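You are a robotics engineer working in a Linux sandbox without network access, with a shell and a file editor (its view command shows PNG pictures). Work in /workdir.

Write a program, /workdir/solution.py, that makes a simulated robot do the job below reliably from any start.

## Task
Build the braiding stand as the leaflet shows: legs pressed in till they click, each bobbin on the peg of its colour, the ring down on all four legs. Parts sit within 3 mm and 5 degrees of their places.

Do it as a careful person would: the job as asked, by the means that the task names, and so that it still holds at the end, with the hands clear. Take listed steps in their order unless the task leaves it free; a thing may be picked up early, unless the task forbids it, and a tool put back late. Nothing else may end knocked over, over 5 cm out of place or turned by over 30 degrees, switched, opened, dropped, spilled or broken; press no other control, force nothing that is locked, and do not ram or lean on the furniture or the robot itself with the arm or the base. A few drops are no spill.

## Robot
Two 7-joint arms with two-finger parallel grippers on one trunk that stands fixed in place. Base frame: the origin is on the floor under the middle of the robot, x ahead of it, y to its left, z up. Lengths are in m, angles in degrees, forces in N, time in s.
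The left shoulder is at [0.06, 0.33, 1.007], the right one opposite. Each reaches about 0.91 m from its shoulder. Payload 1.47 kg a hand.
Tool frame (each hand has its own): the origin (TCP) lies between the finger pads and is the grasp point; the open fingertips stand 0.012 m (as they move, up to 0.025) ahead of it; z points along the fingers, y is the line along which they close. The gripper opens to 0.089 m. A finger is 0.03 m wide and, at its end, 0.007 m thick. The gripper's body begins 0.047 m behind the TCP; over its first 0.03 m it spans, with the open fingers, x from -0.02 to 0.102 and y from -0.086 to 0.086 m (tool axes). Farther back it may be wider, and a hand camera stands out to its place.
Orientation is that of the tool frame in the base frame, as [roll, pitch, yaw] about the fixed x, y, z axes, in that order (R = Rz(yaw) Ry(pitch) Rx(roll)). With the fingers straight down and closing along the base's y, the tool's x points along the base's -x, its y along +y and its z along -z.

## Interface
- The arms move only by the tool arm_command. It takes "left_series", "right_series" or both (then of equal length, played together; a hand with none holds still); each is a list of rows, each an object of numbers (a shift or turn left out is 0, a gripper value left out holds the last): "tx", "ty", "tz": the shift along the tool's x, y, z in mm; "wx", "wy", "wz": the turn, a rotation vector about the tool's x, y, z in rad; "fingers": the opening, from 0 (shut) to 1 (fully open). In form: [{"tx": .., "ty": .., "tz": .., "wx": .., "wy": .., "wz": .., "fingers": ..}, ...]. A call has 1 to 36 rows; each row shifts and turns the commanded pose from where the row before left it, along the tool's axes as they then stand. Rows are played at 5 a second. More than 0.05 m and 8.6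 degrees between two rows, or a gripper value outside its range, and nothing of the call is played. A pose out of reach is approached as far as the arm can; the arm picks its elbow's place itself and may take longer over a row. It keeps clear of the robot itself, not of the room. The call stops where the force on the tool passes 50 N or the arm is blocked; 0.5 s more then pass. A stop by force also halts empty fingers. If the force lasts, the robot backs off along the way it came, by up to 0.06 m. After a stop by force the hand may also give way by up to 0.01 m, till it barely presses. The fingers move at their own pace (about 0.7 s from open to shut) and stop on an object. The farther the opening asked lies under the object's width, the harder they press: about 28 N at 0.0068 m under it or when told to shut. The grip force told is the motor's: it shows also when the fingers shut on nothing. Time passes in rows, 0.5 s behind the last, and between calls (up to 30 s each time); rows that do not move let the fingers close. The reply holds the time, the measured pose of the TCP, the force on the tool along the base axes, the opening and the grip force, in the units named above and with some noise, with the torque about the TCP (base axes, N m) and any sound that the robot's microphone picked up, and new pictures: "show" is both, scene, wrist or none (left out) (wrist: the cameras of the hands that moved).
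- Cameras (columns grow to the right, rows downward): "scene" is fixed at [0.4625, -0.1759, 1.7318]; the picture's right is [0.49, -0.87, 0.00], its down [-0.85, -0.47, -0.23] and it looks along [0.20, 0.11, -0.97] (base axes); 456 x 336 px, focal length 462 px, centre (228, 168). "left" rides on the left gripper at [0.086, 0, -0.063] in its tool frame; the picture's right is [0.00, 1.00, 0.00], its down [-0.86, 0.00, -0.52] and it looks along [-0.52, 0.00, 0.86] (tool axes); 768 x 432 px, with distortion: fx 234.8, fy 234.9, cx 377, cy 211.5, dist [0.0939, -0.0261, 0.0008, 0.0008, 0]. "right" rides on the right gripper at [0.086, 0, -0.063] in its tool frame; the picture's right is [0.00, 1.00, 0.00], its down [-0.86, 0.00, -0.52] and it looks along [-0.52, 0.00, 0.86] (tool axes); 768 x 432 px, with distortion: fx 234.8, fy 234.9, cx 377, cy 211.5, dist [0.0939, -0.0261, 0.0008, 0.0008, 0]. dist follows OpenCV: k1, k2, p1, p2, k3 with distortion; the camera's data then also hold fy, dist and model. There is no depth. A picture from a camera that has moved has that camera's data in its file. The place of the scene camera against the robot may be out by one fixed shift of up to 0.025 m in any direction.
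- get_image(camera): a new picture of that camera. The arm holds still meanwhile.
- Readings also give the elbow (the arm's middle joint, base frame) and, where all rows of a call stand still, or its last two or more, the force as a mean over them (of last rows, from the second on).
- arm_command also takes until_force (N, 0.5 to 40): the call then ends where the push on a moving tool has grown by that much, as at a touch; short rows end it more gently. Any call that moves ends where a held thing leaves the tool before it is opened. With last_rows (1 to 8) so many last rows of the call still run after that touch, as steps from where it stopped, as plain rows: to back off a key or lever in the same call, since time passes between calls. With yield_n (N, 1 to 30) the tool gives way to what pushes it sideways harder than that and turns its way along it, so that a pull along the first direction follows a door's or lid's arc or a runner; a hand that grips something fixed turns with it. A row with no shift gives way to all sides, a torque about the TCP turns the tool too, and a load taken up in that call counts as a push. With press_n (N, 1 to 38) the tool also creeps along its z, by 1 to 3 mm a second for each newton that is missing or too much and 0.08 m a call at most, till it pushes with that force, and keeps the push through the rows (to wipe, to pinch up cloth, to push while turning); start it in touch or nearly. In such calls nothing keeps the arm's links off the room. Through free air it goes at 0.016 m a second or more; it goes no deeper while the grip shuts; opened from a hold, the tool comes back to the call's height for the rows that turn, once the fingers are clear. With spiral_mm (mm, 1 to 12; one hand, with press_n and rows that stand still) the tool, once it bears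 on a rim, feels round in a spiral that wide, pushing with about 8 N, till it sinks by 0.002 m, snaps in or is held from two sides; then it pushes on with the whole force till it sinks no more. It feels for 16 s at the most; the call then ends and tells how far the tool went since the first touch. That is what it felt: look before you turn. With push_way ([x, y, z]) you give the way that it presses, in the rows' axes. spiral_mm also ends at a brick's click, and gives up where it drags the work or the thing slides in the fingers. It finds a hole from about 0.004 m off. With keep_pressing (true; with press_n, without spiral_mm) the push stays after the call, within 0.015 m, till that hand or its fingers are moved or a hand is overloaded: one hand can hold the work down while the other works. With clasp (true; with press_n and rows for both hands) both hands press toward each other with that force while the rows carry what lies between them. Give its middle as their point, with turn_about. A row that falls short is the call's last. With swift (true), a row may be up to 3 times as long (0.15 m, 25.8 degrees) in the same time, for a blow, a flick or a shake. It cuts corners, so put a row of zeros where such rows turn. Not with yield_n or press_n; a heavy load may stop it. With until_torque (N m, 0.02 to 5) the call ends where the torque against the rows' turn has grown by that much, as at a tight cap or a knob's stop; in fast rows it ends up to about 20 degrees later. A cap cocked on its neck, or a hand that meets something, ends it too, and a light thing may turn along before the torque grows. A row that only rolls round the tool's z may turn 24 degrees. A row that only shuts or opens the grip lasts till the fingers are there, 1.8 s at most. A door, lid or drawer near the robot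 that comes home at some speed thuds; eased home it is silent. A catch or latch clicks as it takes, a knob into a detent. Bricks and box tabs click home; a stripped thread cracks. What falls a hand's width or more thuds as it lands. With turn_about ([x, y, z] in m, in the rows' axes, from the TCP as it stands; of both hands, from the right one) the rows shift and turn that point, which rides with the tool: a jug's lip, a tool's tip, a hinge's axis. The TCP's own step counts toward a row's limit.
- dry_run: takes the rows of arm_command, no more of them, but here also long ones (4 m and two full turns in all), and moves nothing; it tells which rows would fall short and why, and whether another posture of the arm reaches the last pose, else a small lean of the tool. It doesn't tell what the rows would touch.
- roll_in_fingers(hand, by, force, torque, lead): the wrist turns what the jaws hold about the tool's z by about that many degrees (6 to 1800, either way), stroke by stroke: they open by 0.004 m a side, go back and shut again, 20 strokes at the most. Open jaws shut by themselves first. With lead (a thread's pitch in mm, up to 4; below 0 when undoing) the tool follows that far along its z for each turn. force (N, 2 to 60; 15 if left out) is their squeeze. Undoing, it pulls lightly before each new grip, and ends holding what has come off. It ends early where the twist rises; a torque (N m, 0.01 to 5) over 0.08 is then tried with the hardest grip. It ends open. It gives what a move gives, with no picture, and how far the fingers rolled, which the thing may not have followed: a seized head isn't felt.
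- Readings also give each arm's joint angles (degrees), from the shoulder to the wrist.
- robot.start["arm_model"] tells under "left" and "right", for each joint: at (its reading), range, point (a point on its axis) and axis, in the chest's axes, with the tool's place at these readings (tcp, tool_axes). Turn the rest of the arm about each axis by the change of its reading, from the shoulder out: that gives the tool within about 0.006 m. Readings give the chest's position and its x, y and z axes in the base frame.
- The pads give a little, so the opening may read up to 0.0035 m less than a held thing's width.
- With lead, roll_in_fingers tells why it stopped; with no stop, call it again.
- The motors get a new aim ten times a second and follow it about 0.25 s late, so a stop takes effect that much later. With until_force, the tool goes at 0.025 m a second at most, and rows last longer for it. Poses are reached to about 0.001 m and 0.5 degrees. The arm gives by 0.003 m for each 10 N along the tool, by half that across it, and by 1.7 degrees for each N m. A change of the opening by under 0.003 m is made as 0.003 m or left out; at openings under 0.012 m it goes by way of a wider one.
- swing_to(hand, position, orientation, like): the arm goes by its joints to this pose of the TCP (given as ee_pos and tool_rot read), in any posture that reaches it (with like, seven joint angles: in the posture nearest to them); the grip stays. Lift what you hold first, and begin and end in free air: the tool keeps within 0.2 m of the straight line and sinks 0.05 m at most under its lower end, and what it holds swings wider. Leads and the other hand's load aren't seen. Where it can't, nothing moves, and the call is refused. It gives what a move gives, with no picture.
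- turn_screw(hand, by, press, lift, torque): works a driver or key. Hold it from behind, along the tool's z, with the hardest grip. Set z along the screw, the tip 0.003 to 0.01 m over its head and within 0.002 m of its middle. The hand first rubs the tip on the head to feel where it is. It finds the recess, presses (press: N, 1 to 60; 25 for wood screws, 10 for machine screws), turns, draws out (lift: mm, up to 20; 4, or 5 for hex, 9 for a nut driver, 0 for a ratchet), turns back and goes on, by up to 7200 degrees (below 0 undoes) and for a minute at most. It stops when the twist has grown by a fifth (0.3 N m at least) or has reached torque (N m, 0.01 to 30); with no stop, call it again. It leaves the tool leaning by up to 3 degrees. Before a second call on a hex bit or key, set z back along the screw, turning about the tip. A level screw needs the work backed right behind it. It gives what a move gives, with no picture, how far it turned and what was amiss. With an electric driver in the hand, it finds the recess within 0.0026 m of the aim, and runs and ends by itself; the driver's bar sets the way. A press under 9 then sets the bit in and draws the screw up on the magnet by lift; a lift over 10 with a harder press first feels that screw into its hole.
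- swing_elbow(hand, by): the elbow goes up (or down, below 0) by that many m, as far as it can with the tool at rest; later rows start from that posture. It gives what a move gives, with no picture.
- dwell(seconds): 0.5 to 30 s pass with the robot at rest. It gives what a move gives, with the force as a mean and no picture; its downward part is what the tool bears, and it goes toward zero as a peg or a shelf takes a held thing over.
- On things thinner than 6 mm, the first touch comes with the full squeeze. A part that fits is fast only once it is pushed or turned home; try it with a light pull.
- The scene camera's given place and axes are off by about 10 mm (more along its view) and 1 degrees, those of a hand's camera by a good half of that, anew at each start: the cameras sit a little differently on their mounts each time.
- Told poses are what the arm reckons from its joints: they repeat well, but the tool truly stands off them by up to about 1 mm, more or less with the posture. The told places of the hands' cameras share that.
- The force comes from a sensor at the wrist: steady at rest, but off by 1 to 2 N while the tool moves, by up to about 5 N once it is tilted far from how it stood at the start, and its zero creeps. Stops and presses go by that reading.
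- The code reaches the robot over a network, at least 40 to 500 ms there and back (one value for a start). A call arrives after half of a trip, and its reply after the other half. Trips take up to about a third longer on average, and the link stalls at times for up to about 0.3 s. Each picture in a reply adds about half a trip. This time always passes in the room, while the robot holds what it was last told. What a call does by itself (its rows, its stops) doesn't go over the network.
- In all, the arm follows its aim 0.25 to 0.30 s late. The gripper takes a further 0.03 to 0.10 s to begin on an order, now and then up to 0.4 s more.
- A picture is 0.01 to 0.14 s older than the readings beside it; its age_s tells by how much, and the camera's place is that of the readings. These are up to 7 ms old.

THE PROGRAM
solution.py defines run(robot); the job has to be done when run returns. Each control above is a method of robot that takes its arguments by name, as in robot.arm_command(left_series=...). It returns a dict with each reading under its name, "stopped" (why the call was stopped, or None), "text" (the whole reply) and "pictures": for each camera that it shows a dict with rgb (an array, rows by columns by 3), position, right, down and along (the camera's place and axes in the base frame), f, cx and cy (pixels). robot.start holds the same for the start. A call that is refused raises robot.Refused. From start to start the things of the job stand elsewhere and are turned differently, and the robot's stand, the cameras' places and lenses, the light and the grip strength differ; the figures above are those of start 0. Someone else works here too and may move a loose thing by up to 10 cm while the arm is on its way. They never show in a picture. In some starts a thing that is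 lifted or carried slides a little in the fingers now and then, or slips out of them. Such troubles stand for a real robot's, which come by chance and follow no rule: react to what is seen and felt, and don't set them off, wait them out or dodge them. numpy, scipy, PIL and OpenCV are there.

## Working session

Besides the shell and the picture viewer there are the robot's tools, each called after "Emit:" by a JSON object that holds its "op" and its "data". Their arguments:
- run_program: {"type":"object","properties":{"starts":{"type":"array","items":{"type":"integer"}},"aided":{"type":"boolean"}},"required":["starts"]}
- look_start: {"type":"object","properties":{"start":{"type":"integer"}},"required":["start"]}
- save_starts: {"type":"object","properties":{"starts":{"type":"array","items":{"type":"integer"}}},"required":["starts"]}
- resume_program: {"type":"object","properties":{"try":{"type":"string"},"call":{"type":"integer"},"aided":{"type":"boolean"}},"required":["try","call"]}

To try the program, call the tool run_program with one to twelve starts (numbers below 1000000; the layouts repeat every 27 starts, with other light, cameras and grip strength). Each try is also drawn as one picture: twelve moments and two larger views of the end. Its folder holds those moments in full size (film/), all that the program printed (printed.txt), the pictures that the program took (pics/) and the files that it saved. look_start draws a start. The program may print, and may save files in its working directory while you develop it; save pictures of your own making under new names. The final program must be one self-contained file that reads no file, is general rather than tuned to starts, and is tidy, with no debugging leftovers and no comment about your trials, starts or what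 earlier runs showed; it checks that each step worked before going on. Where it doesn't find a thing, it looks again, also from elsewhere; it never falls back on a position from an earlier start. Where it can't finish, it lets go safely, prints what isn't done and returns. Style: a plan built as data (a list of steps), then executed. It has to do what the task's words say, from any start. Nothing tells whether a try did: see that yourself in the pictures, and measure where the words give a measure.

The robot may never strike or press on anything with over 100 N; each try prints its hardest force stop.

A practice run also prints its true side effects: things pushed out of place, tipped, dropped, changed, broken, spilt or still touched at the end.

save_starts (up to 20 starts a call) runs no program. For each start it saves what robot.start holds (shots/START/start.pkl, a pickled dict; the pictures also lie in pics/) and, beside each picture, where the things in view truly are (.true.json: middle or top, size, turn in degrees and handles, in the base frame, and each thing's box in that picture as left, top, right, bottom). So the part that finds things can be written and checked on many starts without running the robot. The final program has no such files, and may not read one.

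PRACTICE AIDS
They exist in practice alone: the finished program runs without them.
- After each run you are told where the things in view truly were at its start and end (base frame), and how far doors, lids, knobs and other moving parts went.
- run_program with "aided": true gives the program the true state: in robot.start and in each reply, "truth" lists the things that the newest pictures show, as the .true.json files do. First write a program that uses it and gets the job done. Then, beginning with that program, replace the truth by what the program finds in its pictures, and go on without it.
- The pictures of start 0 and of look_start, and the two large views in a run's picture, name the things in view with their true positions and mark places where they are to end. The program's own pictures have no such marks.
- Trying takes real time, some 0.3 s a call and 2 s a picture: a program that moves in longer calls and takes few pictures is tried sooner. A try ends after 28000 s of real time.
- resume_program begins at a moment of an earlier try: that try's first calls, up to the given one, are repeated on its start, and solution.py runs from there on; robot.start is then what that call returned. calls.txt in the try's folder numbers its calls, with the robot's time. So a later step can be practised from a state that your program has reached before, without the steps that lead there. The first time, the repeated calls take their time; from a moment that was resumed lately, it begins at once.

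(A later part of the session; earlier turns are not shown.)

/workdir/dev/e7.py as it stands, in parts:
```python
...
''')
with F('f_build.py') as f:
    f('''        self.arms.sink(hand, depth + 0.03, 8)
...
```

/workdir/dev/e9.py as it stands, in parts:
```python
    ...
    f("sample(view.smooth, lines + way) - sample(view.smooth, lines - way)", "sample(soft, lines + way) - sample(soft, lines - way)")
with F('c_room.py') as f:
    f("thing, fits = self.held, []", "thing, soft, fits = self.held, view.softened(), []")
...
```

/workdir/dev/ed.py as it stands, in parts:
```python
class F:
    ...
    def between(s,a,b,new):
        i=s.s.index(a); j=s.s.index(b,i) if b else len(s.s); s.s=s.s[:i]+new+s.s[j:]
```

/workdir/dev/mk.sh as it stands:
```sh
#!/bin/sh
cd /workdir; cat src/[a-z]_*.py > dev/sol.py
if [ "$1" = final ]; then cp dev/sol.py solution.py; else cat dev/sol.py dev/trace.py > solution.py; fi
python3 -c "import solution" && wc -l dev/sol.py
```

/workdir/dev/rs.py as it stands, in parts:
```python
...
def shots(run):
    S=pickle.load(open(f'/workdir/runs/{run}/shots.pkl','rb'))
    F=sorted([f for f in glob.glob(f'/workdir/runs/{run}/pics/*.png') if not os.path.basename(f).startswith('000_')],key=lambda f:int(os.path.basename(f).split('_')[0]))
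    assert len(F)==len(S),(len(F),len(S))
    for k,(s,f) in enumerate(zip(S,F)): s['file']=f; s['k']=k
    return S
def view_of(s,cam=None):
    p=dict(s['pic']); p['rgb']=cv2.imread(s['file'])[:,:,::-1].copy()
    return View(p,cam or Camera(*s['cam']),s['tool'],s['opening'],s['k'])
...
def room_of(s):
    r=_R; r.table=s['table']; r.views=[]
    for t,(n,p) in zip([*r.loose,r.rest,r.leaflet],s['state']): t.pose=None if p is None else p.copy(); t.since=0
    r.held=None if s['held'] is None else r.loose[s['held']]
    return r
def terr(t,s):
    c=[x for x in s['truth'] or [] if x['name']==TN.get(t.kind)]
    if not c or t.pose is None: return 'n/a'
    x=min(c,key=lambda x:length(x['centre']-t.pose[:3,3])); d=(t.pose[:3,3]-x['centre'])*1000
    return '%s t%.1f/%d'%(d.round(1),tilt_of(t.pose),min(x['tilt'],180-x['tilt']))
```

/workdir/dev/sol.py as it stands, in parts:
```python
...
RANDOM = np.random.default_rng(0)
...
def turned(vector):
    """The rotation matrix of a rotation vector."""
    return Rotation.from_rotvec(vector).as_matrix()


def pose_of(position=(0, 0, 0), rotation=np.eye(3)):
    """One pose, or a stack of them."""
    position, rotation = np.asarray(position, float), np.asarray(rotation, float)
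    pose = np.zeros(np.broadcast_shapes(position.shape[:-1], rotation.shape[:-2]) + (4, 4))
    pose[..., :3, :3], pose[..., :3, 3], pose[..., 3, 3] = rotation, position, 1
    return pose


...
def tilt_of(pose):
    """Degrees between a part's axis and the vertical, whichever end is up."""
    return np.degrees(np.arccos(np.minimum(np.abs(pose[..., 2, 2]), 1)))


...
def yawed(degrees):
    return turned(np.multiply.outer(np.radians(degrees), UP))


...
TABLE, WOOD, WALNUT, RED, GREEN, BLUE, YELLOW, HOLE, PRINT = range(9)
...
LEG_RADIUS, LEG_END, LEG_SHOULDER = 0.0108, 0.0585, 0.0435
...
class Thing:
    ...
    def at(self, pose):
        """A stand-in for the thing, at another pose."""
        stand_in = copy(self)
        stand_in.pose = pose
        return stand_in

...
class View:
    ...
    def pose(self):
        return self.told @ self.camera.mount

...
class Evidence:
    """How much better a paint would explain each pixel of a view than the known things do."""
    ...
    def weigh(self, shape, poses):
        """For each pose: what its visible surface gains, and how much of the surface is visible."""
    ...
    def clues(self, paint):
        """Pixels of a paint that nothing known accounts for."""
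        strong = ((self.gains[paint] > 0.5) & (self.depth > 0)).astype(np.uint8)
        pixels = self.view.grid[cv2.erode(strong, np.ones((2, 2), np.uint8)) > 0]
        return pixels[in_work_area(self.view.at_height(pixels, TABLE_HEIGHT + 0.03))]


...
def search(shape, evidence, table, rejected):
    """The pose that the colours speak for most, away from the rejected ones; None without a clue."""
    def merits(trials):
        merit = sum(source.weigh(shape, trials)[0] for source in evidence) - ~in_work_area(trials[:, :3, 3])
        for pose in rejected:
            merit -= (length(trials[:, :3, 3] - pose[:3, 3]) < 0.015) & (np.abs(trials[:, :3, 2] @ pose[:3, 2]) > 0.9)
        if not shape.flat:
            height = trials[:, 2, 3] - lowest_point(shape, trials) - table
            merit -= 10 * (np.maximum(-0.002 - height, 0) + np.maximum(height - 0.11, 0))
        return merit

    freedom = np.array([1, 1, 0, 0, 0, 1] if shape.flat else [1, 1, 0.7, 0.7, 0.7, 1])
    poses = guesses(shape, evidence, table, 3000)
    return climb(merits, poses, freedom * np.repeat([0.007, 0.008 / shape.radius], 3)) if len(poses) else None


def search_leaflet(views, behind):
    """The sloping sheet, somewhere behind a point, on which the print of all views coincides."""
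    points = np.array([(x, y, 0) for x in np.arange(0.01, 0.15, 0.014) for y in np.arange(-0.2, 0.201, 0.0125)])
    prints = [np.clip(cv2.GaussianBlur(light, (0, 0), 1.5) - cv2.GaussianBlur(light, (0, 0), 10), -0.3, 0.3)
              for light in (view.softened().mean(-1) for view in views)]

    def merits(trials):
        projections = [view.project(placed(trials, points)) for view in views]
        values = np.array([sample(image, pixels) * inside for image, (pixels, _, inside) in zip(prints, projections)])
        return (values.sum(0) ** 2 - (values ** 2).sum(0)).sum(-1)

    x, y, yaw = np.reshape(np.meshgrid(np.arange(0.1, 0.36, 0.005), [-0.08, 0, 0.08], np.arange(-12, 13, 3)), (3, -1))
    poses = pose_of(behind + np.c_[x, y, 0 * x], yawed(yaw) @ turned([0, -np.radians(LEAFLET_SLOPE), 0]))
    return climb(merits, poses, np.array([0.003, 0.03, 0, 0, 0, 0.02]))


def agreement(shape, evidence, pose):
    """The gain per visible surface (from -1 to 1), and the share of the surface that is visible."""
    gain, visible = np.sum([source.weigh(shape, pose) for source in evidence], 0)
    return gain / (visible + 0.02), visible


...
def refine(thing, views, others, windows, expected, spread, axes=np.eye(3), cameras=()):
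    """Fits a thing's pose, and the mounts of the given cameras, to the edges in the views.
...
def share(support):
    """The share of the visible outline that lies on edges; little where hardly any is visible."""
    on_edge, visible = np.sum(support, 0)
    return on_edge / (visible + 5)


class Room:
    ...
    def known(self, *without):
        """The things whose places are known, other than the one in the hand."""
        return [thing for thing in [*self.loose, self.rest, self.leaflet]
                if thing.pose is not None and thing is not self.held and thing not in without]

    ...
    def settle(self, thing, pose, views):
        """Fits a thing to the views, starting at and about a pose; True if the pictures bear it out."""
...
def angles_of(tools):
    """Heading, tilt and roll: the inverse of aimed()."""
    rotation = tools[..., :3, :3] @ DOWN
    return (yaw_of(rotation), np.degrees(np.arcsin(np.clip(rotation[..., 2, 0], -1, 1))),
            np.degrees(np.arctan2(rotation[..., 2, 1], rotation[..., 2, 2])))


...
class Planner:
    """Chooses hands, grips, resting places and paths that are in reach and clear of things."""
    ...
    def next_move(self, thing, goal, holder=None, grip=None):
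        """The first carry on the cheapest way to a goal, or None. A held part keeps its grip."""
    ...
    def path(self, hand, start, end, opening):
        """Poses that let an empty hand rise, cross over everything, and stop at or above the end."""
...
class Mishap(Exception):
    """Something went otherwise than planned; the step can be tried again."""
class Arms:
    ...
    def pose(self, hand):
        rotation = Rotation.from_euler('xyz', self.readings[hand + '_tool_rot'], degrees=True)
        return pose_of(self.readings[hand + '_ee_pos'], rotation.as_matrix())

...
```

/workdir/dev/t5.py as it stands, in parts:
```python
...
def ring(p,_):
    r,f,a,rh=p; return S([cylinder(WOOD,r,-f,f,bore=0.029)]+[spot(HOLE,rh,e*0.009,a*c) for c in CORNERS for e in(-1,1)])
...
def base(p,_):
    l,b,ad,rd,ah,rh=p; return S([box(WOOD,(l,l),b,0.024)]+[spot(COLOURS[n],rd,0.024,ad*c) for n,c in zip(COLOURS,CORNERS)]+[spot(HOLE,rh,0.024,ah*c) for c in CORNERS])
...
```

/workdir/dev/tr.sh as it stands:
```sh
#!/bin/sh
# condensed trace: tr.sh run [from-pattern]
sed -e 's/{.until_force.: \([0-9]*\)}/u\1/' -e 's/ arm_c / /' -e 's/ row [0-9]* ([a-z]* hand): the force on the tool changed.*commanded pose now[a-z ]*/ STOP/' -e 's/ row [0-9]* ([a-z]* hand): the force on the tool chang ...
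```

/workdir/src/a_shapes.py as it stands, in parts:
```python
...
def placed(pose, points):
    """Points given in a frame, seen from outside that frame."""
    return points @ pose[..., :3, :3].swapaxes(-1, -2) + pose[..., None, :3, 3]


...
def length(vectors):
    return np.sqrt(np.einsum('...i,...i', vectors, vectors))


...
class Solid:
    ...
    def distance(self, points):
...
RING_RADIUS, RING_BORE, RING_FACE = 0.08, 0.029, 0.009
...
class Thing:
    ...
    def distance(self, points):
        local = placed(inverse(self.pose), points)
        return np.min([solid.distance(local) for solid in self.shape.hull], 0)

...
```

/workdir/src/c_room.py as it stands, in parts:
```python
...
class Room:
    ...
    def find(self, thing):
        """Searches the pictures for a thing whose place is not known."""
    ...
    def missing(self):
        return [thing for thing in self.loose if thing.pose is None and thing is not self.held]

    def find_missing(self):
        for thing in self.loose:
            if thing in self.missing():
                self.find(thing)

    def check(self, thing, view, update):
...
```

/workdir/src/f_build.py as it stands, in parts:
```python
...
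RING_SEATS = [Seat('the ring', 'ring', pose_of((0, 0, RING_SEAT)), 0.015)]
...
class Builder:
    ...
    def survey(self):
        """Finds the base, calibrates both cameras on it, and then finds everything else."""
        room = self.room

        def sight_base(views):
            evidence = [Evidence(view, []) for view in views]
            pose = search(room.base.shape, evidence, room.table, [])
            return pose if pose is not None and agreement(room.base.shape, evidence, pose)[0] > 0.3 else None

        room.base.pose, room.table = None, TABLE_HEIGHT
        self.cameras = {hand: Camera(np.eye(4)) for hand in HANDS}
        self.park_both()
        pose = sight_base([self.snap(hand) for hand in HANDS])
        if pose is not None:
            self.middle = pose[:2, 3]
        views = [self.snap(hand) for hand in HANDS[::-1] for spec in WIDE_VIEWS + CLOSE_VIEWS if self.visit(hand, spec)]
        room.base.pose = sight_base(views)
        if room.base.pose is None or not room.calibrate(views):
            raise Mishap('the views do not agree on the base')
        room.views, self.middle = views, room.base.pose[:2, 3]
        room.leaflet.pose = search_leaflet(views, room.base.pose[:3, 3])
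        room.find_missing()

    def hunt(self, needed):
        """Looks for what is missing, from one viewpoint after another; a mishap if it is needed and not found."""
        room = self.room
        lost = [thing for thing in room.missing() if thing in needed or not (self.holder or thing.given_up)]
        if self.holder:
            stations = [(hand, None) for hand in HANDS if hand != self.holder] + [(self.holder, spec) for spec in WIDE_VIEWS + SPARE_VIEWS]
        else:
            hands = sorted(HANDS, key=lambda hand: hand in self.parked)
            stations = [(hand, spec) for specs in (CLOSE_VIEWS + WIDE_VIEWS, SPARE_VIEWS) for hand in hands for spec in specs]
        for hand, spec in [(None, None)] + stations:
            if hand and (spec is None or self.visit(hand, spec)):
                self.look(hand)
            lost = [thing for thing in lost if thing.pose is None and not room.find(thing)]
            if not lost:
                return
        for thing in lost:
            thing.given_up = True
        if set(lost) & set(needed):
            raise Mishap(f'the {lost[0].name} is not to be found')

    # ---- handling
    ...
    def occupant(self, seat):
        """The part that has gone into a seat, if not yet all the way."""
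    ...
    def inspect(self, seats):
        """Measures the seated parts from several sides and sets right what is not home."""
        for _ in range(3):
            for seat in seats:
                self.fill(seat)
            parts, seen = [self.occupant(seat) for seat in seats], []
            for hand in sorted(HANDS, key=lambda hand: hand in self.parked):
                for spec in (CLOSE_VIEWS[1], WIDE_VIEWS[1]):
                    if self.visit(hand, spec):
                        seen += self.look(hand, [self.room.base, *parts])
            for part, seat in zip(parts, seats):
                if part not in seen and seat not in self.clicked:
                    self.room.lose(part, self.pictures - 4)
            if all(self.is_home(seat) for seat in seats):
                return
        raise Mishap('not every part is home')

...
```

```bash
cd /workdir; for r in runs/0*; do if [ -f $r/trace.txt ] && ! grep -q "INJECTED" $r/trace.txt; then n=$(grep -c "slipped out" $r/trace.txt); if [ $n -gt 0 ]; then echo "$r: $(grep 'slipped out' $r/trace.txt | sed 's/.*MISHAP the //; s/ has slipped.*//' | tr '\n' ',') at $(grep 'held thing left' $r/trace.txt | awk '{print $2}' | tr '\n' ',')"; fi; fi; done; ls runs | wc -l
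```

```text
runs/015_start0: red bobbin,red bobbin, at 409s,961s,
runs/022_start12: green bobbin, at 264s,
runs/023_start21: green bobbin, at 314s,
runs/024_start11: blue bobbin,red bobbin, at 318s,434s,
runs/024_start9: yellow bobbin, at 343s,
runs/026_start47: blue bobbin, at 332s,
runs/027_start27: leg, at 139s,
runs/027_start31: red bobbin, at 395s,
runs/027_start32: red bobbin, at 417s,
runs/027_start33: red bobbin, at 450s,
93
```

```bash
cd /workdir; ls runs/029_start36 runs/029_start36/film; cat dev/rs.py; cat dev/q1.py; python3 -c "
import sys; sys.path.insert(0,'dev')
import pickle
for r in ('029_start36','029_start37'):
    s=pickle.load(open('runs/'+r+'/shots.pkl','rb'))
    for k,x in enumerate(s):
        t=[y for y in (x['truth'] or []) if y['name']=='braiding ring']
        if k>len(s)-1 or k%25==0 or (x['held']==1): print(r,k,x['held'],t and (t[0]['centre'],t[0]['tilt']))
    print(len(s))
"
```

```text
runs/029_start36:
calls.txt
film
film.png
pics
printed.txt
shots.pkl
solution.py
trace.txt

runs/029_start36/film:
00_0s.png
01_67s.png
02_122s.png
03_203s.png
04_318s.png
05_488s.png
06_808s.png
07_1007s.png
08_1252s.png
09_1551s.png
10_1921s.png
11_2348s.png
"""replay shots of a run"""
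from data import *
import cv2,json
TN=dict(ring='braiding ring',leg='stand leg',board='leg board',bobbin='braiding bobbin',base='braiding stand base')
def shots(run):
    S=pickle.load(open(f'/workdir/runs/{run}/shots.pkl','rb'))
    F=sorted([f for f in glob.glob(f'/workdir/runs/{run}/pics/*.png') if not os.path.basename(f).startswith('000_')],key=lambda f:int(os.path.basename(f).split('_')[0]))
    assert len(F)==len(S),(len(F),len(S))
    for k,(s,f) in enumerate(zip(S,F)): s['file']=f; s['k']=k
    return S
def view_of(s,cam=None):
    p=dict(s['pic']); p['rgb']=cv2.imread(s['file'])[:,:,::-1].copy()
    return View(p,cam or Camera(*s['cam']),s['tool'],s['opening'],s['k'])
_R=Room()
def room_of(s):
    r=_R; r.table=s['table']; r.views=[]
    for t,(n,p) in zip([*r.loose,r.rest,r.leaflet],s['state']): t.pose=None if p is None else p.copy(); t.since=0
    r.held=None if s['held'] is None else r.loose[s['held']]
    return r
def terr(t,s):
    c=[x for x in s['truth'] or [] if x['name']==TN.get(t.kind)]
    if not c or t.pose is None: return 'n/a'
    x=min(c,key=lambda x:length(x['centre']-t.pose[:3,3])); d=(t.pose[:3,3]-x['centre'])*1000
    return '%s t%.1f/%d'%(d.round(1),tilt_of(t.pose),min(x['tilt'],180-x['tilt']))
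from rs import *
np.set_printoptions(precision=1,suppress=True,linewidth=200)
sh={'left':np.array([0.06,0.33,1.007]),'right':np.array([0.06,-0.33,1.007])}; P=None
for run in sys.argv[1:]:
    S=shots(run); s=S[-1]
    print('==',run)
    for x in s['truth']: 
        if x['name'] in ('stand leg','braiding stand base','leg board','braiding bobbin'): print('  ',x['name'],np.array(x['centre'])*1000,x['tilt'],x['yaw'])
    seen=[]
    for s in S[::-1][:25]:
        r=room_of(s); P=P or Planner(r,sh)
        if r.base.pose is None: continue
        for i,t in enumerate(r.legs):
            if t.pose is None or t is r.held or tilt_of(t.pose)<20 or i in seen: continue
            seen.append(i)
            g=P.grips['leg']; tools=alike(t,t.pose)@g.poses[:,None]
            st=np.array([P.strain(h,tools) for h in HANDS]); us=np.isfinite(st).any(0)
            room=P.room_for(tools[us],np.broadcast_to(g.widths[:,None],us.shape)[us],SLACK['leg'],t,[t])
            st0=P.stop(t,t.pose,g)
            print(s['k'],terr(t,s),t.pose[:3,3]*1000,'axis',t.pose[:3,2]*10,'reachable',us.sum(),'best room mm',np.sort(room)[-3:]*1000,'finite',np.isfinite(st0.costs).sum(1))
029_start36 0 None ([0.645, -0.321, 0.776], 0)
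029_start36 25 None ([0.645, -0.321, 0.776], 0)
029_start36 50 None ([0.645, -0.321, 0.776], 0)
029_start36 75 1 []
029_start36 100 None ([0.656, -0.167, 0.812], 57)
029_start36 125 None ([0.656, -0.167, 0.812], 57)
029_start36 150 None ([0.656, -0.167, 0.812], 57)
029_start36 175 None ([0.656, -0.167, 0.812], 57)
029_start36 200 None ([0.656, -0.167, 0.812], 57)
208
029_start37 0 None ([0.644, -0.273, 0.776], 0)
029_start37 25 None ([0.644, -0.273, 0.776], 0)
029_start37 50 None ([0.644, -0.273, 0.776], 0)
029_start37 68 1 []
029_start37 75 None ([0.661, -0.139, 0.811], 42)
029_start37 100 None ([0.661, -0.139, 0.811], 42)
029_start37 125 None ([0.661, -0.139, 0.811], 42)
029_start37 150 None ([0.661, -0.139, 0.811], 42)
029_start37 175 None ([0.661, -0.139, 0.811], 42)
029_start37 200 None ([0.661, -0.139, 0.811], 42)
213
```

```bash
cd /workdir; python3 -c "
import cv2,numpy as np,glob,os
ims=[]
for r,ks in (('029_start36',(78,80)),('029_start37',(71,73))):
    F=sorted([f for f in glob.glob('runs/'+r+'/pics/*.png') if not os.path.basename(f).startswith('000_')],key=lambda f:int(os.path.basename(f).split('_')[0]))
    ims.append(np.hstack([cv2.imread(F[k]) for k in ks]))
cv2.imwrite('v/lean.png',np.vstack(ims))
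"
```

```text
(no output)
```

View /workdir/v/lean.png

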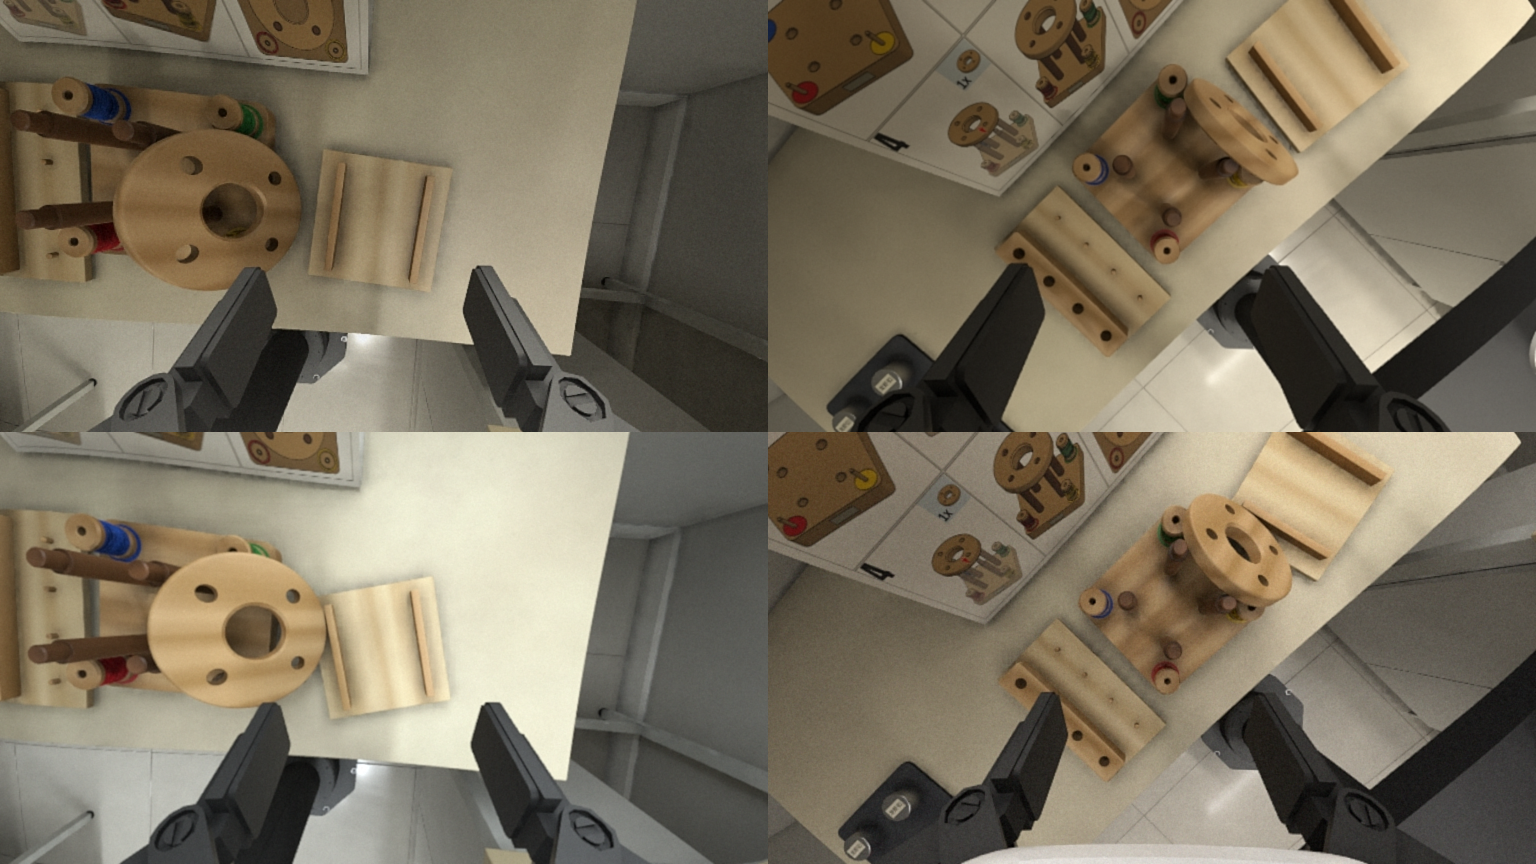

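```bash
cd /workdir/dev; cat ed.py; python3 - <<'E'
from ed import F
with F('f_build.py') as f:
    f('''        lost = [thing for thing in room.missing() if thing in needed or not (self.holder or thing.given_up)]
        if self.holder:''','''
        def lost():
            return [thing for thing in room.missing() if thing in needed or not (self.holder or thing.given_up)]

        if self.holder:''')
    f('''            lost = [thing for thing in lost if thing.pose is None and not room.find(thing)]
            if not lost:
                return
        for thing in lost:
            thing.given_up = True
        if set(lost) & set(needed):
            raise Mishap(f'the {lost[0].name} is not to be found')
''','''            room.find_all(lost())
            if not lost():
                return
        for thing in lost():
            thing.given_up = True
        if lost():
            raise Mishap(f'the {lost()[0].name} is not to be found')
''')
    f('room.find_missing()','room.find_all(room.missing())')
    f('''            parts, seen = [self.occupant(seat) for seat in seats], []
''','''            parts, seen = {seat: self.occupant(seat) for seat in seats if self.occupant(seat)}, []
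''')
    f('[self.room.base, *parts])','[self.room.base, *parts.values()])')
    f('for part, seat in zip(parts, seats):','for seat, part in parts.items():')
with F('c_room.py') as f:
    f('''    def find_missing(self):
        for thing in self.loose:
            if thing in self.missing():
                self.find(thing)
''','''    def find_all(self, things):
        for thing in things:
            if thing.pose is None:  # it may have been found along with what it stands on
                self.find(thing)
''')
E
cat > r1.py <<'E'
from rs import *
import time
np.set_printoptions(precision=1,suppress=True,linewidth=200)
sh={'left':np.array([0.06,0.33,1.007]),'right':np.array([0.06,-0.33,1.007])}; P=None
for run,k0 in (('029_start36',76),('029_start37',69)):
    S=shots(run)
    V={}
    for k in range(k0+1,k0+12,1):
        s=S[k]; r=room_of(s); P=P or Planner(r,sh); r.ring.pose=r.ring.last_pose=None
        for j in range(k0,k+1):
            if j not in V: V[j]=view_of(S[j])
        r.views=[V[j] for j in range(k0,k+1)]
        t=time.time(); ok=r.find(r.ring)
        print(run,k,s['hand'],ok,terr(r.ring,s),'%.1fs'%(time.time()-t),end=' ')
        if ok:
            m=P.next_move(r.ring,r.base.pose@RING_SEATS[0].pose)
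            print(m and (m.hand,round(m.cost,1),m.final,np.array(angles_of(m.take)),np.array(angles_of(m.put))),end='')
            pickle.dump(r.ring.pose,open(f'/tmp/ring_{run}.pkl','wb'))
        print()
E
./mk.sh; python3 r1.py
```

```text
class F:
    def __init__(s,name): s.n='/workdir/src/'+name; s.s=open(s.n).read()
    def __enter__(s): return s
    def __exit__(s,t,*a):
        if t is None: open(s.n,'w').write(s.s)
    def __call__(s,a,b):
        assert s.s.count(a)==1,(s.s.count(a),a)
        s.s=s.s.replace(a,b)
    def between(s,a,b,new):
        i=s.s.index(a); j=s.s.index(b,i) if b else len(s.s); s.s=s.s[:i]+new+s.s[j:]
1908 dev/sol.py
029_start36 77 right False n/a 2.2s 
029_start36 78 right False n/a 3.0s 
029_start36 79 right False n/a 4.0s 
029_start36 80 left False n/a 5.0s 
029_start36 81 left False n/a 5.6s 
029_start36 82 left False n/a 6.3s 
029_start36 83 left False n/a 7.2s 
029_start36 84 right False n/a 7.5s 
029_start36 85 right False n/a 7.3s 
029_start36 86 right False n/a 7.5s 
029_start36 87 right False n/a 7.2s 
029_start37 70 right False n/a 2.0s 
029_start37 71 right False n/a 3.1s 
029_start37 72 right True [0.8 1.2 0.9] t40.2/42 1.0s ('right', np.float64(3.3), True, array([98.7, 50. , -4.3]), array([-1.9, 10. ,  0. ]))
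029_start37 73 left False n/a 4.1s 
029_start37 74 left False n/a 5.1s 
029_start37 75 left False n/a 5.5s 
029_start37 76 left False n/a 6.6s 
029_start37 77 right False n/a 6.2s 
029_start37 78 right False n/a 6.4s 
029_start37 79 right False n/a 6.0s 
029_start37 80 right False n/a 5.9s 
```

```bash
cd /workdir/dev; python3 - <<'E'
from ed import F
with F('b_vision.py') as f:
    f('''        if shape.hull[0].bore:
            tilts *= 0.3
''','''        if shape.hull[0].bore:
            tilts *= RANDOM.random(count)
''')
E
./mk.sh; python3 r1.py
```

```text
1908 dev/sol.py
029_start36 77 right False n/a 2.2s 
029_start36 78 right False n/a 3.0s 
029_start36 79 right False n/a 3.9s 
029_start36 80 left False n/a 5.0s 
029_start36 81 left False n/a 5.8s 
029_start36 82 left False n/a 6.8s 
029_start36 83 left False n/a 7.5s 
029_start36 84 right False n/a 7.6s 
029_start36 85 right False n/a 7.3s 
029_start36 86 right False n/a 7.2s 
029_start36 87 right False n/a 6.6s 
029_start37 70 right False n/a 2.0s 
029_start37 71 right False n/a 3.0s 
029_start37 72 right True [0.8 0.6 1.8] t42.0/42 3.9s ('right', np.float64(3.6), True, array([75. , 50.8, 11.8]), array([73.1, 10. ,  0. ]))
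029_start37 73 left False n/a 4.0s 
029_start37 74 left False n/a 4.6s 
029_start37 75 left False n/a 5.4s 
029_start37 76 left False n/a 6.1s 
029_start37 77 right False n/a 6.7s 
029_start37 78 right False n/a 6.5s 
029_start37 79 right False n/a 6.6s 
029_start37 80 right False n/a 6.6s 
```

```bash
cd /workdir/dev; cat > r2.py <<'E'
from rs import *
import sol,time
np.set_printoptions(precision=2,suppress=True,linewidth=200)
for run,k0 in (('029_start36',76),('029_start37',69)):
    S=shots(run); s=S[k0+7]; r=room_of(s); r.ring.pose=r.ring.last_pose=None
    print([(t.name,t.pose is not None) for t in r.loose])
    V=[view_of(S[j]) for j in range(k0,k0+8)]
    x=[x for x in S[k0+3]['truth'] if x['name']=='braiding ring'][0]
    ev=[Evidence(v,r.known(r.ring)) for v in V]
    tl=np.radians(min(x['tilt'],180-x['tilt']))
    P=np.array([pose_of(x['centre'],yawed(a)@turned([0,tl,0])@yawed(b)) for a in range(0,360,4) for b in range(0,90,5)])
    m=sum(e.weigh(r.ring.shape,P)[0] for e in ev); p=P[m.argmax()]
    print(run,'true merit',m.max(),[np.array(e.weigh(r.ring.shape,p)) for e in ev])
    t=r.ring.at(p); sup=refine(t,V,r.known(r.ring),(8,5,3,2),p,np.repeat([0.01,0.26],3)); print(terr(t,S[k0+3]),sup.tolist(),share(sup),agreement(t.shape,ev,t.pose))
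    pickle.dump(t.pose,open(f'/tmp/ring_{run}.pkl','wb'))
    rej=[]
    for i in range(5):
        q=search(r.ring.shape,ev,r.table,rej); rej.append(q)
        print('  found',q[:3,3],tilt_of(q),sum(e.weigh(r.ring.shape,q)[0] for e in ev))
    print('clues',[len(e.clues(HOLE)) for e in ev])
    ims=[]
    for e in ev[1:5]:
        g=e.gains; ims.append(np.clip(128+127*np.dstack([g[HOLE],g[WOOD],g[WOOD]]),0,255).astype(np.uint8))
    cv2.imwrite(f'/workdir/v/g_{run}.png',np.hstack(ims))
cv2.imwrite('/workdir/v/g.png',np.vstack([cv2.imread(f'/workdir/v/g_029_start3{k}.png') for k in (6,7)]))
E
python3 r2.py
```

```text
[('base', True), ('ring', False), ('leg board', True), ('leg', True), ('leg', True), ('leg', True), ('leg', True), ('green bobbin', True), ('blue bobbin', True), ('yellow bobbin', True), ('red bobbin', True)]
029_start36 true merit 0.57550349414008 [array([0.08, 0.14]), array([0.09, 0.19]), array([0.14, 0.3 ]), array([0.15, 0.33]), array([0.06, 0.1 ]), array([0.02, 0.05]), array([0.02, 0.13]), array([0.02, 0.15])]
[ 0.1 -1.2  0.1] t56.6/57 [[120, 133], [132, 136], [147, 160], [139, 168], [126, 128], [26, 69], [94, 106], [90, 105]] 0.8653465346534653 (np.float64(0.4404571135943455), np.float64(1.3975317613610858))
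  found [ 0.67 -0.07  0.76] 1.4603341751055858 0.6592202269698628
  found [ 0.66 -0.15  0.76] 6.6818402655057625 0.5977882339196885
  found [ 0.69 -0.08  0.75] 3.3488006472627716 0.5212609544948098
  found [ 0.7  -0.07  0.76] 3.299732197795992 0.5001420130538944
  found [ 0.65 -0.15  0.79] 7.669017616486193 0.5448246956184046
clues [2701, 2874, 2277, 2143, 2771, 4484, 5705, 1996]
[('base', False), ('ring', False), ('leg board', True), ('leg', False), ('leg', False), ('leg', False), ('leg', False), ('green bobbin', False), ('blue bobbin', False), ('yellow bobbin', False), ('red bobbin', False)]
029_start37 true merit 1.1827758562732626 [array([0.15, 0.19]), array([0.18, 0.23]), array([0.29, 0.33]), array([0.31, 0.35]), array([0.13, 0.17]), array([0.09, 0.13]), array([0.  , 0.05]), array([0.01, 0.07])]
[0.7 0.7 1.6] t42.0/42 [[132, 136], [138, 143], [144, 157], [154, 160], [133, 136], [123, 133], [48, 80], [76, 88]] 0.9132947976878613 (np.float64(0.7858316505883745), np.float64(1.5088192636308533))
  found [ 0.67 -0.03  0.76] 3.938770899362232 1.7532361296689731
  found [ 0.67 -0.03  0.78] 5.556730384427394 1.7386606367822985
  found [ 0.68 -0.03  0.75] 3.2376132850276833 1.6683773811172602
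  found [ 0.66 -0.03  0.75] 1.1865930863594107 1.6656572720554508
  found [ 0.68 -0.04  0.77] 7.074010187389488 1.6535200393937404
clues [3859, 4053, 3356, 2455, 2849, 4675, 6789, 2639]
```

View /workdir/v/g.png

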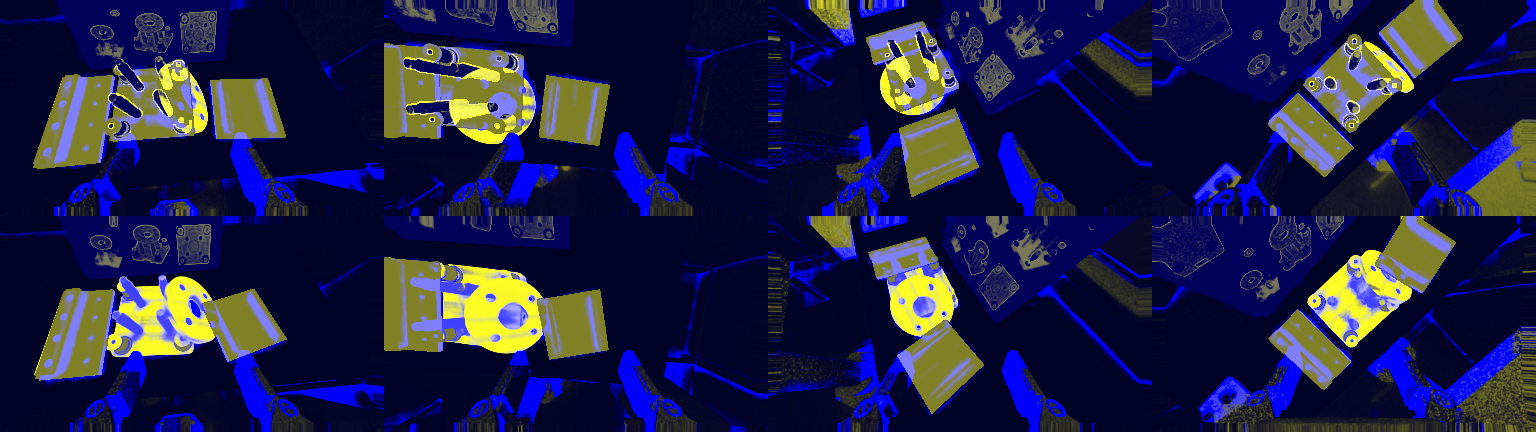

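```bash
cd /workdir/dev; grep -n "search(" *.py ../src/*.py | grep -v "^sol" | head -20; python3 - <<'E'
from ed import F
with F('a_shapes.py') as f:
    f("weight = 8 if solid.paint == HOLE else 4 if solid.paint in keys else 1","weight = {WOOD: 1, HOLE: 8}.get(solid.paint, 4)")
    f("bore=RING_BORE)], (HOLE,))","bore=RING_BORE)], (WOOD, HOLE))")
with F('b_vision.py') as f:
    f('''def search(shape, evidence, table, rejected):''','''def search(shape, evidence, table, rejected=(), obstacles=()):''')
    f('''            merit -= 10 * (np.maximum(-0.002 - height, 0) + np.maximum(height - 0.11, 0))
''','''            merit -= 10 * (np.maximum(-0.002 - height, 0) + np.maximum(height - 0.13, 0))
            points = placed(trials, shape.points[shape.paints != HOLE][::6])
            buried = np.zeros(points.shape[:2], bool)
            for thing in obstacles:
                near = length(points - thing.pose[:3, 3]) < thing.shape.radius
                buried[near] |= thing.distance(points[near]) < -0.002
            merit -= 2 * np.maximum(buried.mean(-1) - 0.15, 0)
''')
with F('c_room.py') as f:
    f("pose = search(shape, evidence, self.table, rejected)","pose = search(shape, evidence, self.table, rejected, self.known(thing))")
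with F('f_build.py') as f:
    f("room.table, [])","room.table)")
E
./mk.sh; python3 r1.py; dev=1; ../dev/tr.sh 029_start37 | grep -A28 "INJECTED DROP ring" | cut -c1-200
```

```text
q5.py:16:    p=search(t.shape,ev,r.table,rej); print(p[:3,3]*1000,tilt_of(p),agreement(t.shape,ev,p),r.settle(t,p,V)); rej.append(p); t.pose=None
r2.py:18:        q=search(r.ring.shape,ev,r.table,rej); rej.append(q)
t3.py:12:    base.pose=search(base.shape,ev,0.74,guesses(base.shape,ev,0.74,3000))
t4.py:8:    room.base.pose=search(room.base.shape,ev,0.74,[])
../src/b_vision.py:214:def search(shape, evidence, table, rejected):
../src/c_room.py:123:            pose = search(shape, evidence, self.table, rejected)
../src/f_build.py:203:            pose = search(room.base.shape, evidence, room.table, [])
1914 dev/sol.py
029_start36 77 right False n/a 2.4s 
029_start36 78 right False n/a 3.5s 
029_start36 79 right False n/a 4.7s 
029_start36 80 left False n/a 5.5s 
029_start36 81 left True [ 0.1 -1.2  0.1] t56.5/57 6.2s ('right', np.float64(12.6), True, array([-37.6, -33.1,  38.4]), array([44.1, 10. ,  0. ]))
029_start36 82 left False n/a 7.6s 
029_start36 83 left False n/a 8.5s 
029_start36 84 right True [ 0.2 -1.1 -0.1] t56.7/57 4.9s ('right', np.float64(12.7), True, array([-37.4, -33.3,  38.4]), array([44.1, 10. ,  0. ]))
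029_start36 85 right False n/a 7.8s 
029_start36 86 right False n/a 8.1s 
029_start36 87 right False n/a 8.3s 
029_start37 70 right False n/a 2.3s 
029_start37 71 right False n/a 3.5s 
029_start37 72 right True [0.8 0.6 1.8] t42.0/42 1.7s ('right', np.float64(3.6), True, array([75. , 50.8, 11.8]), array([73.1, 10. ,  0. ]))
029_start37 73 left False n/a 4.0s 
029_start37 74 left False n/a 4.7s 
029_start37 75 left False n/a 5.7s 
029_start37 76 left False n/a 6.5s 
029_start37 77 right False n/a 6.1s 
029_start37 78 right False n/a 6.2s 
029_start37 79 right False n/a 6.2s 
029_start37 80 right False n/a 6.2s 
 INJECTED DROP ring [.6642 -.1611 .9245|3.2 9.8 0.2]
288 561s r 19 [.6643 -.1615 .9237|3.0 9.8 0.2] o68.4 F [-0.2 0. 0.1] J [159 -33 -133 91 -32 57 32] 
289 562s r 1 [.6643 -.1614 .9238|3.0 9.8 0.2] o0.0 F [-0.1 0.1 0.1]
 MISHAP the ring has slipped out of the fingers
 find 0 ring LOST
291 565s r 9 [.6426 -.1029 .9241|45.3 25.0 -0.2] o88.7 F [-0.1 0.1 0.6]
 look 69 
 find 1 ring LOST
294 567s r 2 [.6431 -.1023 .9410|45.2 25.0 -0.2] o88.7 F [-0.2 -0.4 0.5]
295 570s r 13 [.5327 -.1138 .9402|-4.8 52.0 0.0] o88.7 F [-1. 1.2 0.4] J [148 6 -121 137 -90 21 115] 
 look 70 
 find 2 ring LOST
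298 574s r 3 [.5325 -.1132 .9703|-4.8 52.0 0.0] o88.7 F [-0.7 0.9 0.5]
299 577s r 9 [.6322 -.2739 .9706|4.5 24.9 0.4] o88.7 F [-0.4 0.2 0.5]
 look 71 
 find 3 ring LOST
302 584s r 14 [.6726 -.3234 .9699|65.1 55.0 -0.1] o88.7 F [0.3 -0.5 1.5] J [116 -36 -118 103 30 46 -97] 
 look 72 LOST base LOST leg LOST leg LOST leg LOST leg LOST green bobbin LOST blue bobbin LOST yellow bobbin LOST red bobbin
 find 4 ring LOST
304 590s r 3 [.6721 -.3233 1.0205|65.1 55.0 -0.2] o88.7 F [0.8 -0.3 1.4]
305 593s swing r 0 [.4601 -.3599 1.0197|14.8 35.1 0.2] o88.7 F [-0.3 0.3 0.5] J [-10 -36 1 153 26 33 -41] 
307 597s l 14 [.6426 .0369 1.0199|-44.9 24.9 -0.2] o88.7 F [0.1 -0.2 1.1] J [6 18 20 94 2 44 -21] 
 look 73 
 find 5 ring LOST
310 605s l 12 [.5328 .0473 1.0205|5.1 52.1 -0.4] o88.7 F [1.3 -0.1 1.6] J [17 -5 20 128 -68 33 95] 
 look 74 
 find 6 ring LOST
313 613s l 8 [.6323 .2065 1.0201|-5.0 25.1 -0.1] o88.7 F [0.6 -0.1 1.2]
 look 75 
```

```bash
cd /workdir/dev; cat > r2.py <<'E'
from rs import *
import sol,time
np.set_printoptions(precision=3,suppress=True,linewidth=200)
for run,k0 in (('029_start36',76),('029_start37',69)):
    S=shots(run); s=S[k0]; r=room_of(s); r.ring.pose=r.ring.last_pose=None
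    VV=[view_of(S[j]) for j in range(k0,k0+10)]; p=pickle.load(open(f'/tmp/ring_{run}.pkl','rb'))
    for V in (VV[:2],VV[:4],VV[:6],VV[2:]):
        ev=[Evidence(v,r.known(r.ring)) for v in V]
        rej=[]; print(run,len(V),'true %.2f'%sum(e.weigh(r.ring.shape,p)[0] for e in ev),p[:3,3],p[:3,2]*np.sign(p[2,2]))
        for i in range(3):
            q=search(r.ring.shape,ev,r.table,rej,r.known(r.ring)); rej.append(q)
            print('     found',q[:3,3],q[:3,2]*np.sign(q[2,2]),'%.2f'%sum(e.weigh(r.ring.shape,q)[0] for e in ev),r.settle(r.ring,q,V)); r.ring.pose=None
E
python3 r2.py
```

```text
029_start36 2 true 0.22 [ 0.656 -0.168  0.812] [ 0.08  -0.832  0.549]
     found [ 0.654 -0.143  0.771] [-0.074 -0.305  0.95 ] 0.25 False
     found [ 0.668 -0.127  0.778] [-0.016  0.03   0.999] 0.24 False
     found [ 0.644 -0.128  0.788] [-0.115  0.333  0.936] 0.26 False
029_start36 4 true 0.50 [ 0.656 -0.168  0.812] [ 0.08  -0.832  0.549]
     found [ 0.645 -0.131  0.781] [-0.106 -0.05   0.993] 0.45 False
     found [ 0.652 -0.161  0.797] [-0.012 -0.548  0.837] 0.47 False
     found [ 0.654 -0.169  0.81 ] [-0.075 -0.87   0.488] 0.48 True
029_start36 6 true 0.56 [ 0.656 -0.168  0.812] [ 0.08  -0.832  0.549]
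     found [ 0.647 -0.125  0.785] [-0.024  0.009  1.   ] 0.50 False
     found [ 0.657 -0.158  0.8  ] [ 0.187 -0.512  0.838] 0.52 False
     found [ 0.644 -0.126  0.769] [-0.121 -0.009  0.993] 0.45 False
029_start36 8 true 0.68 [ 0.656 -0.168  0.812] [ 0.08  -0.832  0.549]
     found [ 0.66  -0.146  0.784] [ 0.143 -0.126  0.982] 0.56 False
     found [ 0.656 -0.169  0.806] [ 0.098 -0.858  0.504] 0.76 True
     found [ 0.66  -0.168  0.779] [-0.089  0.111  0.99 ] 0.51 False
029_start37 2 true 0.25 [ 0.662 -0.138  0.813] [ 0.029 -0.668  0.744]
     found [ 0.666 -0.111  0.751] [0.01  0.001 1.   ] 0.29 False
     found [ 0.638 -0.105  0.774] [-0.14   0.011  0.99 ] 0.30 False
     found [ 0.662 -0.108  0.77 ] [-0.057 -0.192  0.98 ] 0.30 False
029_start37 4 true 0.68 [ 0.662 -0.138  0.813] [ 0.029 -0.668  0.744]
     found [ 0.638 -0.106  0.776] [-0.151  0.002  0.988] 0.48 False
     found [ 0.663 -0.134  0.803] [ 0.09  -0.508  0.857] 0.56 True
     found [ 0.662 -0.096  0.78 ] [0.116 0.112 0.987] 0.46 False
029_start37 6 true 0.84 [ 0.662 -0.138  0.813] [ 0.029 -0.668  0.744]
     found [ 0.647 -0.111  0.777] [-0.187  0.236  0.953] 0.70 False
     found [ 0.649 -0.105  0.791] [-0.052  0.238  0.97 ] 0.66 False
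     found [ 0.643 -0.11   0.787] [-0.277 -0.215  0.937] 0.71 False
029_start37 8 true 0.97 [ 0.662 -0.138  0.813] [ 0.029 -0.668  0.744]
     found [ 0.645 -0.104  0.783] [0.116 0.165 0.98 ] 0.68 False
     found [ 0.662 -0.137  0.812] [ 0.06  -0.617  0.784] 0.91 True
     found [ 0.655 -0.132  0.778] [0.157 0.053 0.986] 0.72 False
```

```bash
cd /workdir/dev; python3 - <<'E'
from ed import F
with F('b_vision.py') as f:
    f('''        if shape.hull[0].bore:
            tilts *= RANDOM.random(count)
''','')
    f.between('''            points = placed(trials, shape.points[shape.paints != HOLE][::6])''','''        return merit

    freedom''','''            points = placed(trials, probes)
            buried = np.zeros(points.shape[:2], bool)
            for thing in obstacles:
                near = length(points - thing.pose[:3, 3]) < thing.shape.radius
                buried[near] |= thing.distance(points[near]) < -0.002
            merit -= 3 * buried.mean(-1)
''')
    f('''    freedom = np.array([1, 1, 0, 0, 0, 1]''','''    probes = shape.points[(shape.paints != HOLE) & (np.abs(shape.points[:, 2]) < LEG_SHOULDER)][::4]
    freedom = np.array([1, 1, 0, 0, 0, 1]''')
E
./mk.sh; python3 r2.py; cat t4.py
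```

```text
1913 dev/sol.py
029_start36 2 true 0.22 [ 0.656 -0.168  0.812] [ 0.08  -0.832  0.549]
     found [0.628 0.063 0.775] [-0.007 -0.05   0.999] 0.19 False
     found [ 0.663 -0.123  0.783] [0.039 0.077 0.996] 0.22 False
     found [ 0.678 -0.122  0.782] [ 0.056 -0.029  0.998] 0.20 False
029_start36 4 true 0.50 [ 0.656 -0.168  0.812] [ 0.08  -0.832  0.549]
     found [ 0.659 -0.129  0.816] [ 0.523 -0.487  0.699] 0.39 False
     found [ 0.647 -0.12   0.78 ] [-0.036  0.055  0.998] 0.40 False
     found [ 0.652 -0.13   0.793] [ 0.02  -0.18   0.983] 0.42 False
029_start36 6 true 0.56 [ 0.656 -0.168  0.812] [ 0.08  -0.832  0.549]
     found [ 0.652 -0.129  0.781] [ 0.077 -0.122  0.989] 0.47 False
     found [ 0.642 -0.12   0.772] [-0.006  0.02   1.   ] 0.41 False
     found [ 0.656 -0.143  0.802] [0.136 0.286 0.949] 0.36 False
029_start36 8 true 0.68 [ 0.656 -0.168  0.812] [ 0.08  -0.832  0.549]
     found [ 0.657 -0.173  0.812] [ 0.169 -0.857  0.487] 0.67 True
     found [ 0.66  -0.163  0.785] [-0.016  0.008  1.   ] 0.53 False
     found [ 0.673 -0.055  0.772] [-0.011  0.007  1.   ] 0.46 False
029_start37 2 true 0.25 [ 0.662 -0.138  0.813] [ 0.029 -0.668  0.744]
     found [ 0.643 -0.124  0.796] [ 0.108 -0.239  0.965] 0.29 False
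     found [ 0.644 -0.105  0.776] [-0.042  0.056  0.998] 0.28 False
     found [ 0.657 -0.107  0.807] [-0.271 -0.492  0.828] 0.21 False
029_start37 4 true 0.68 [ 0.662 -0.138  0.813] [ 0.029 -0.668  0.744]
     found [ 0.659 -0.135  0.796] [0.292 0.029 0.956] 0.40 False
     found [ 0.651 -0.107  0.788] [-0.24   0.038  0.97 ] 0.42 False
     found [ 0.661 -0.138  0.813] [ 0.077 -0.658  0.749] 0.70 True
029_start37 6 true 0.84 [ 0.662 -0.138  0.813] [ 0.029 -0.668  0.744]
     found [ 0.658 -0.133  0.8  ] [ 0.287 -0.208  0.935] 0.58 False
     found [ 0.685 -0.116  0.802] [ 0.25  -0.196  0.948] 0.60 False
     found [ 0.65  -0.123  0.782] [-0.043 -0.011  0.999] 0.61 False
029_start37 8 true 0.97 [ 0.662 -0.138  0.813] [ 0.029 -0.668  0.744]
     found [ 0.685 -0.113  0.776] [0.087 0.056 0.995] 0.63 False
     found [ 0.664 -0.138  0.815] [ 0.121 -0.669  0.733] 0.87 True
     found [ 0.661 -0.124  0.773] [0.003 0.005 1.   ] 0.61 False
from data import *
import time
res=pickle.load(open('cal.pkl','rb')); out={}
TN=dict(ring='braiding ring',leg='stand leg',board='leg board',bobbin='braiding bobbin',base='braiding stand base')
for s in SURVEYS:
    L=log(f'007_start{s}'); T=truth(L); V,cams=views_of(L); t=time.time(); room=Room()
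    ev=[Evidence(v,[]) for v in (V[0],V[5])]
    room.base.pose=search(room.base.shape,ev,0.74,[])
    V=V[1:5]+V[6:]; ok=room.calibrate(V); room.views=V; room.leaflet.pose=search_leaflet(V,room.base.pose[:3,3])
    room.find_missing(); line=[]
    for th in room.loose[1:]:
        if th.pose is None: line.append(th.name+' MISSING'); continue
        tt=min([x for x in T if x['name']==TN[th.kind]],key=lambda x:np.linalg.norm(x['centre']-th.pose[:3,3]))
        d=(th.pose[:3,3]-tt['centre'])*1000
        if th.shape.flat: d[2]=(yaw_of(th.pose)-tt['yaw']+45)%90-45
        line.append('%s %d,%d,%d/%d'%(th.name[:2],*d.round(),round(tilt_of(th.pose)-min(tt['tilt'],180-tt['tilt']))))
    t=time.time()-t
    chk=[[room.check(th,v,False) for th in room.known(room.rest,room.leaflet)] for v in V]
    print(s,ok,'t',round(t,1),' '.join(line),'|',' '.join(''.join({True:'+',None:'.',False:'X'}[c] for c in r) for r in chk if False in r))
    room.views=[]; out[s]=(cams,room)
pickle.dump(out,open('rooms.pkl','wb'))
```

```bash
cd /workdir/dev; cat > r3.py <<'E'
from rs import *
import sol,time
np.set_printoptions(precision=3,suppress=True,linewidth=200)
src=open('sol.py').read(); i=src.index('def search(shape'); j=src.index('def search_leaflet'); base=src[i:j]
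D=[]
for run,k0 in (('029_start36',76),('029_start37',69)):
    S=shots(run); D.append((run,S[k0],[view_of(S[j]) for j in range(k0,k0+10)],pickle.load(open(f'/tmp/ring_{run}.pkl','rb'))))
variants={'now':base,
 'spread':base.replace("0.008 / shape.radius","0.2"),
 'spread.3':base.replace("0.008 / shape.radius","0.3"),
 'both':base.replace("0.008 / shape.radius","0.2").replace("< 0.015)","< 0.4 * shape.radius)"),
 'rej':base.replace("< 0.015)","< 0.4 * shape.radius)"),
 'sqrt':base.replace("sum(source.weigh(shape, trials)[0] for source in evidence)","(lambda g,v: g/np.sqrt(v+0.05))(*np.sum([source.weigh(shape, trials) for source in evidence],0))").replace("0.008 / shape.radius","0.2"),
}
for name,code in variants.items():
    ns=dict(vars(sol)); exec(code,ns); out=[]; t=time.time()
    for run,s,VV,p in D:
        r=room_of(s); r.ring.pose=r.ring.last_pose=None
        for V in (VV[:3],VV[:4],VV[:6],VV[2:]):
            ev=[Evidence(v,r.known(r.ring)) for v in V]
            for rep in range(2):
                rej=[]; hit='-'
                for i in range(5):
                    q=ns['search'](r.ring.shape,ev,r.table,rej,r.known(r.ring)); rej.append(q)
                    ok=r.settle(r.ring,q,V); g=r.ring.pose; r.ring.pose=None
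                    if ok: hit=str(i) if length(g[:3,3]-p[:3,3])<0.004 else 'X'; break
                out.append(hit)
            out.append(' ')
    print(name,''.join(out),round(time.time()-t),flush=True)
E
python3 r3.py
```

```text
now 4- X- 1- -1 2- 11 02 -0  56
spread 32 00 02 10 04 00 01 02  31
spread.3 33 11 00 00 00 00 21 00  26
both 11 0X 00 00 1- 01 00 03  29
rej -- X- 12 12 04 01 20 00  43
sqrt 32 0X 02 00 1- 00 20 01  29
```

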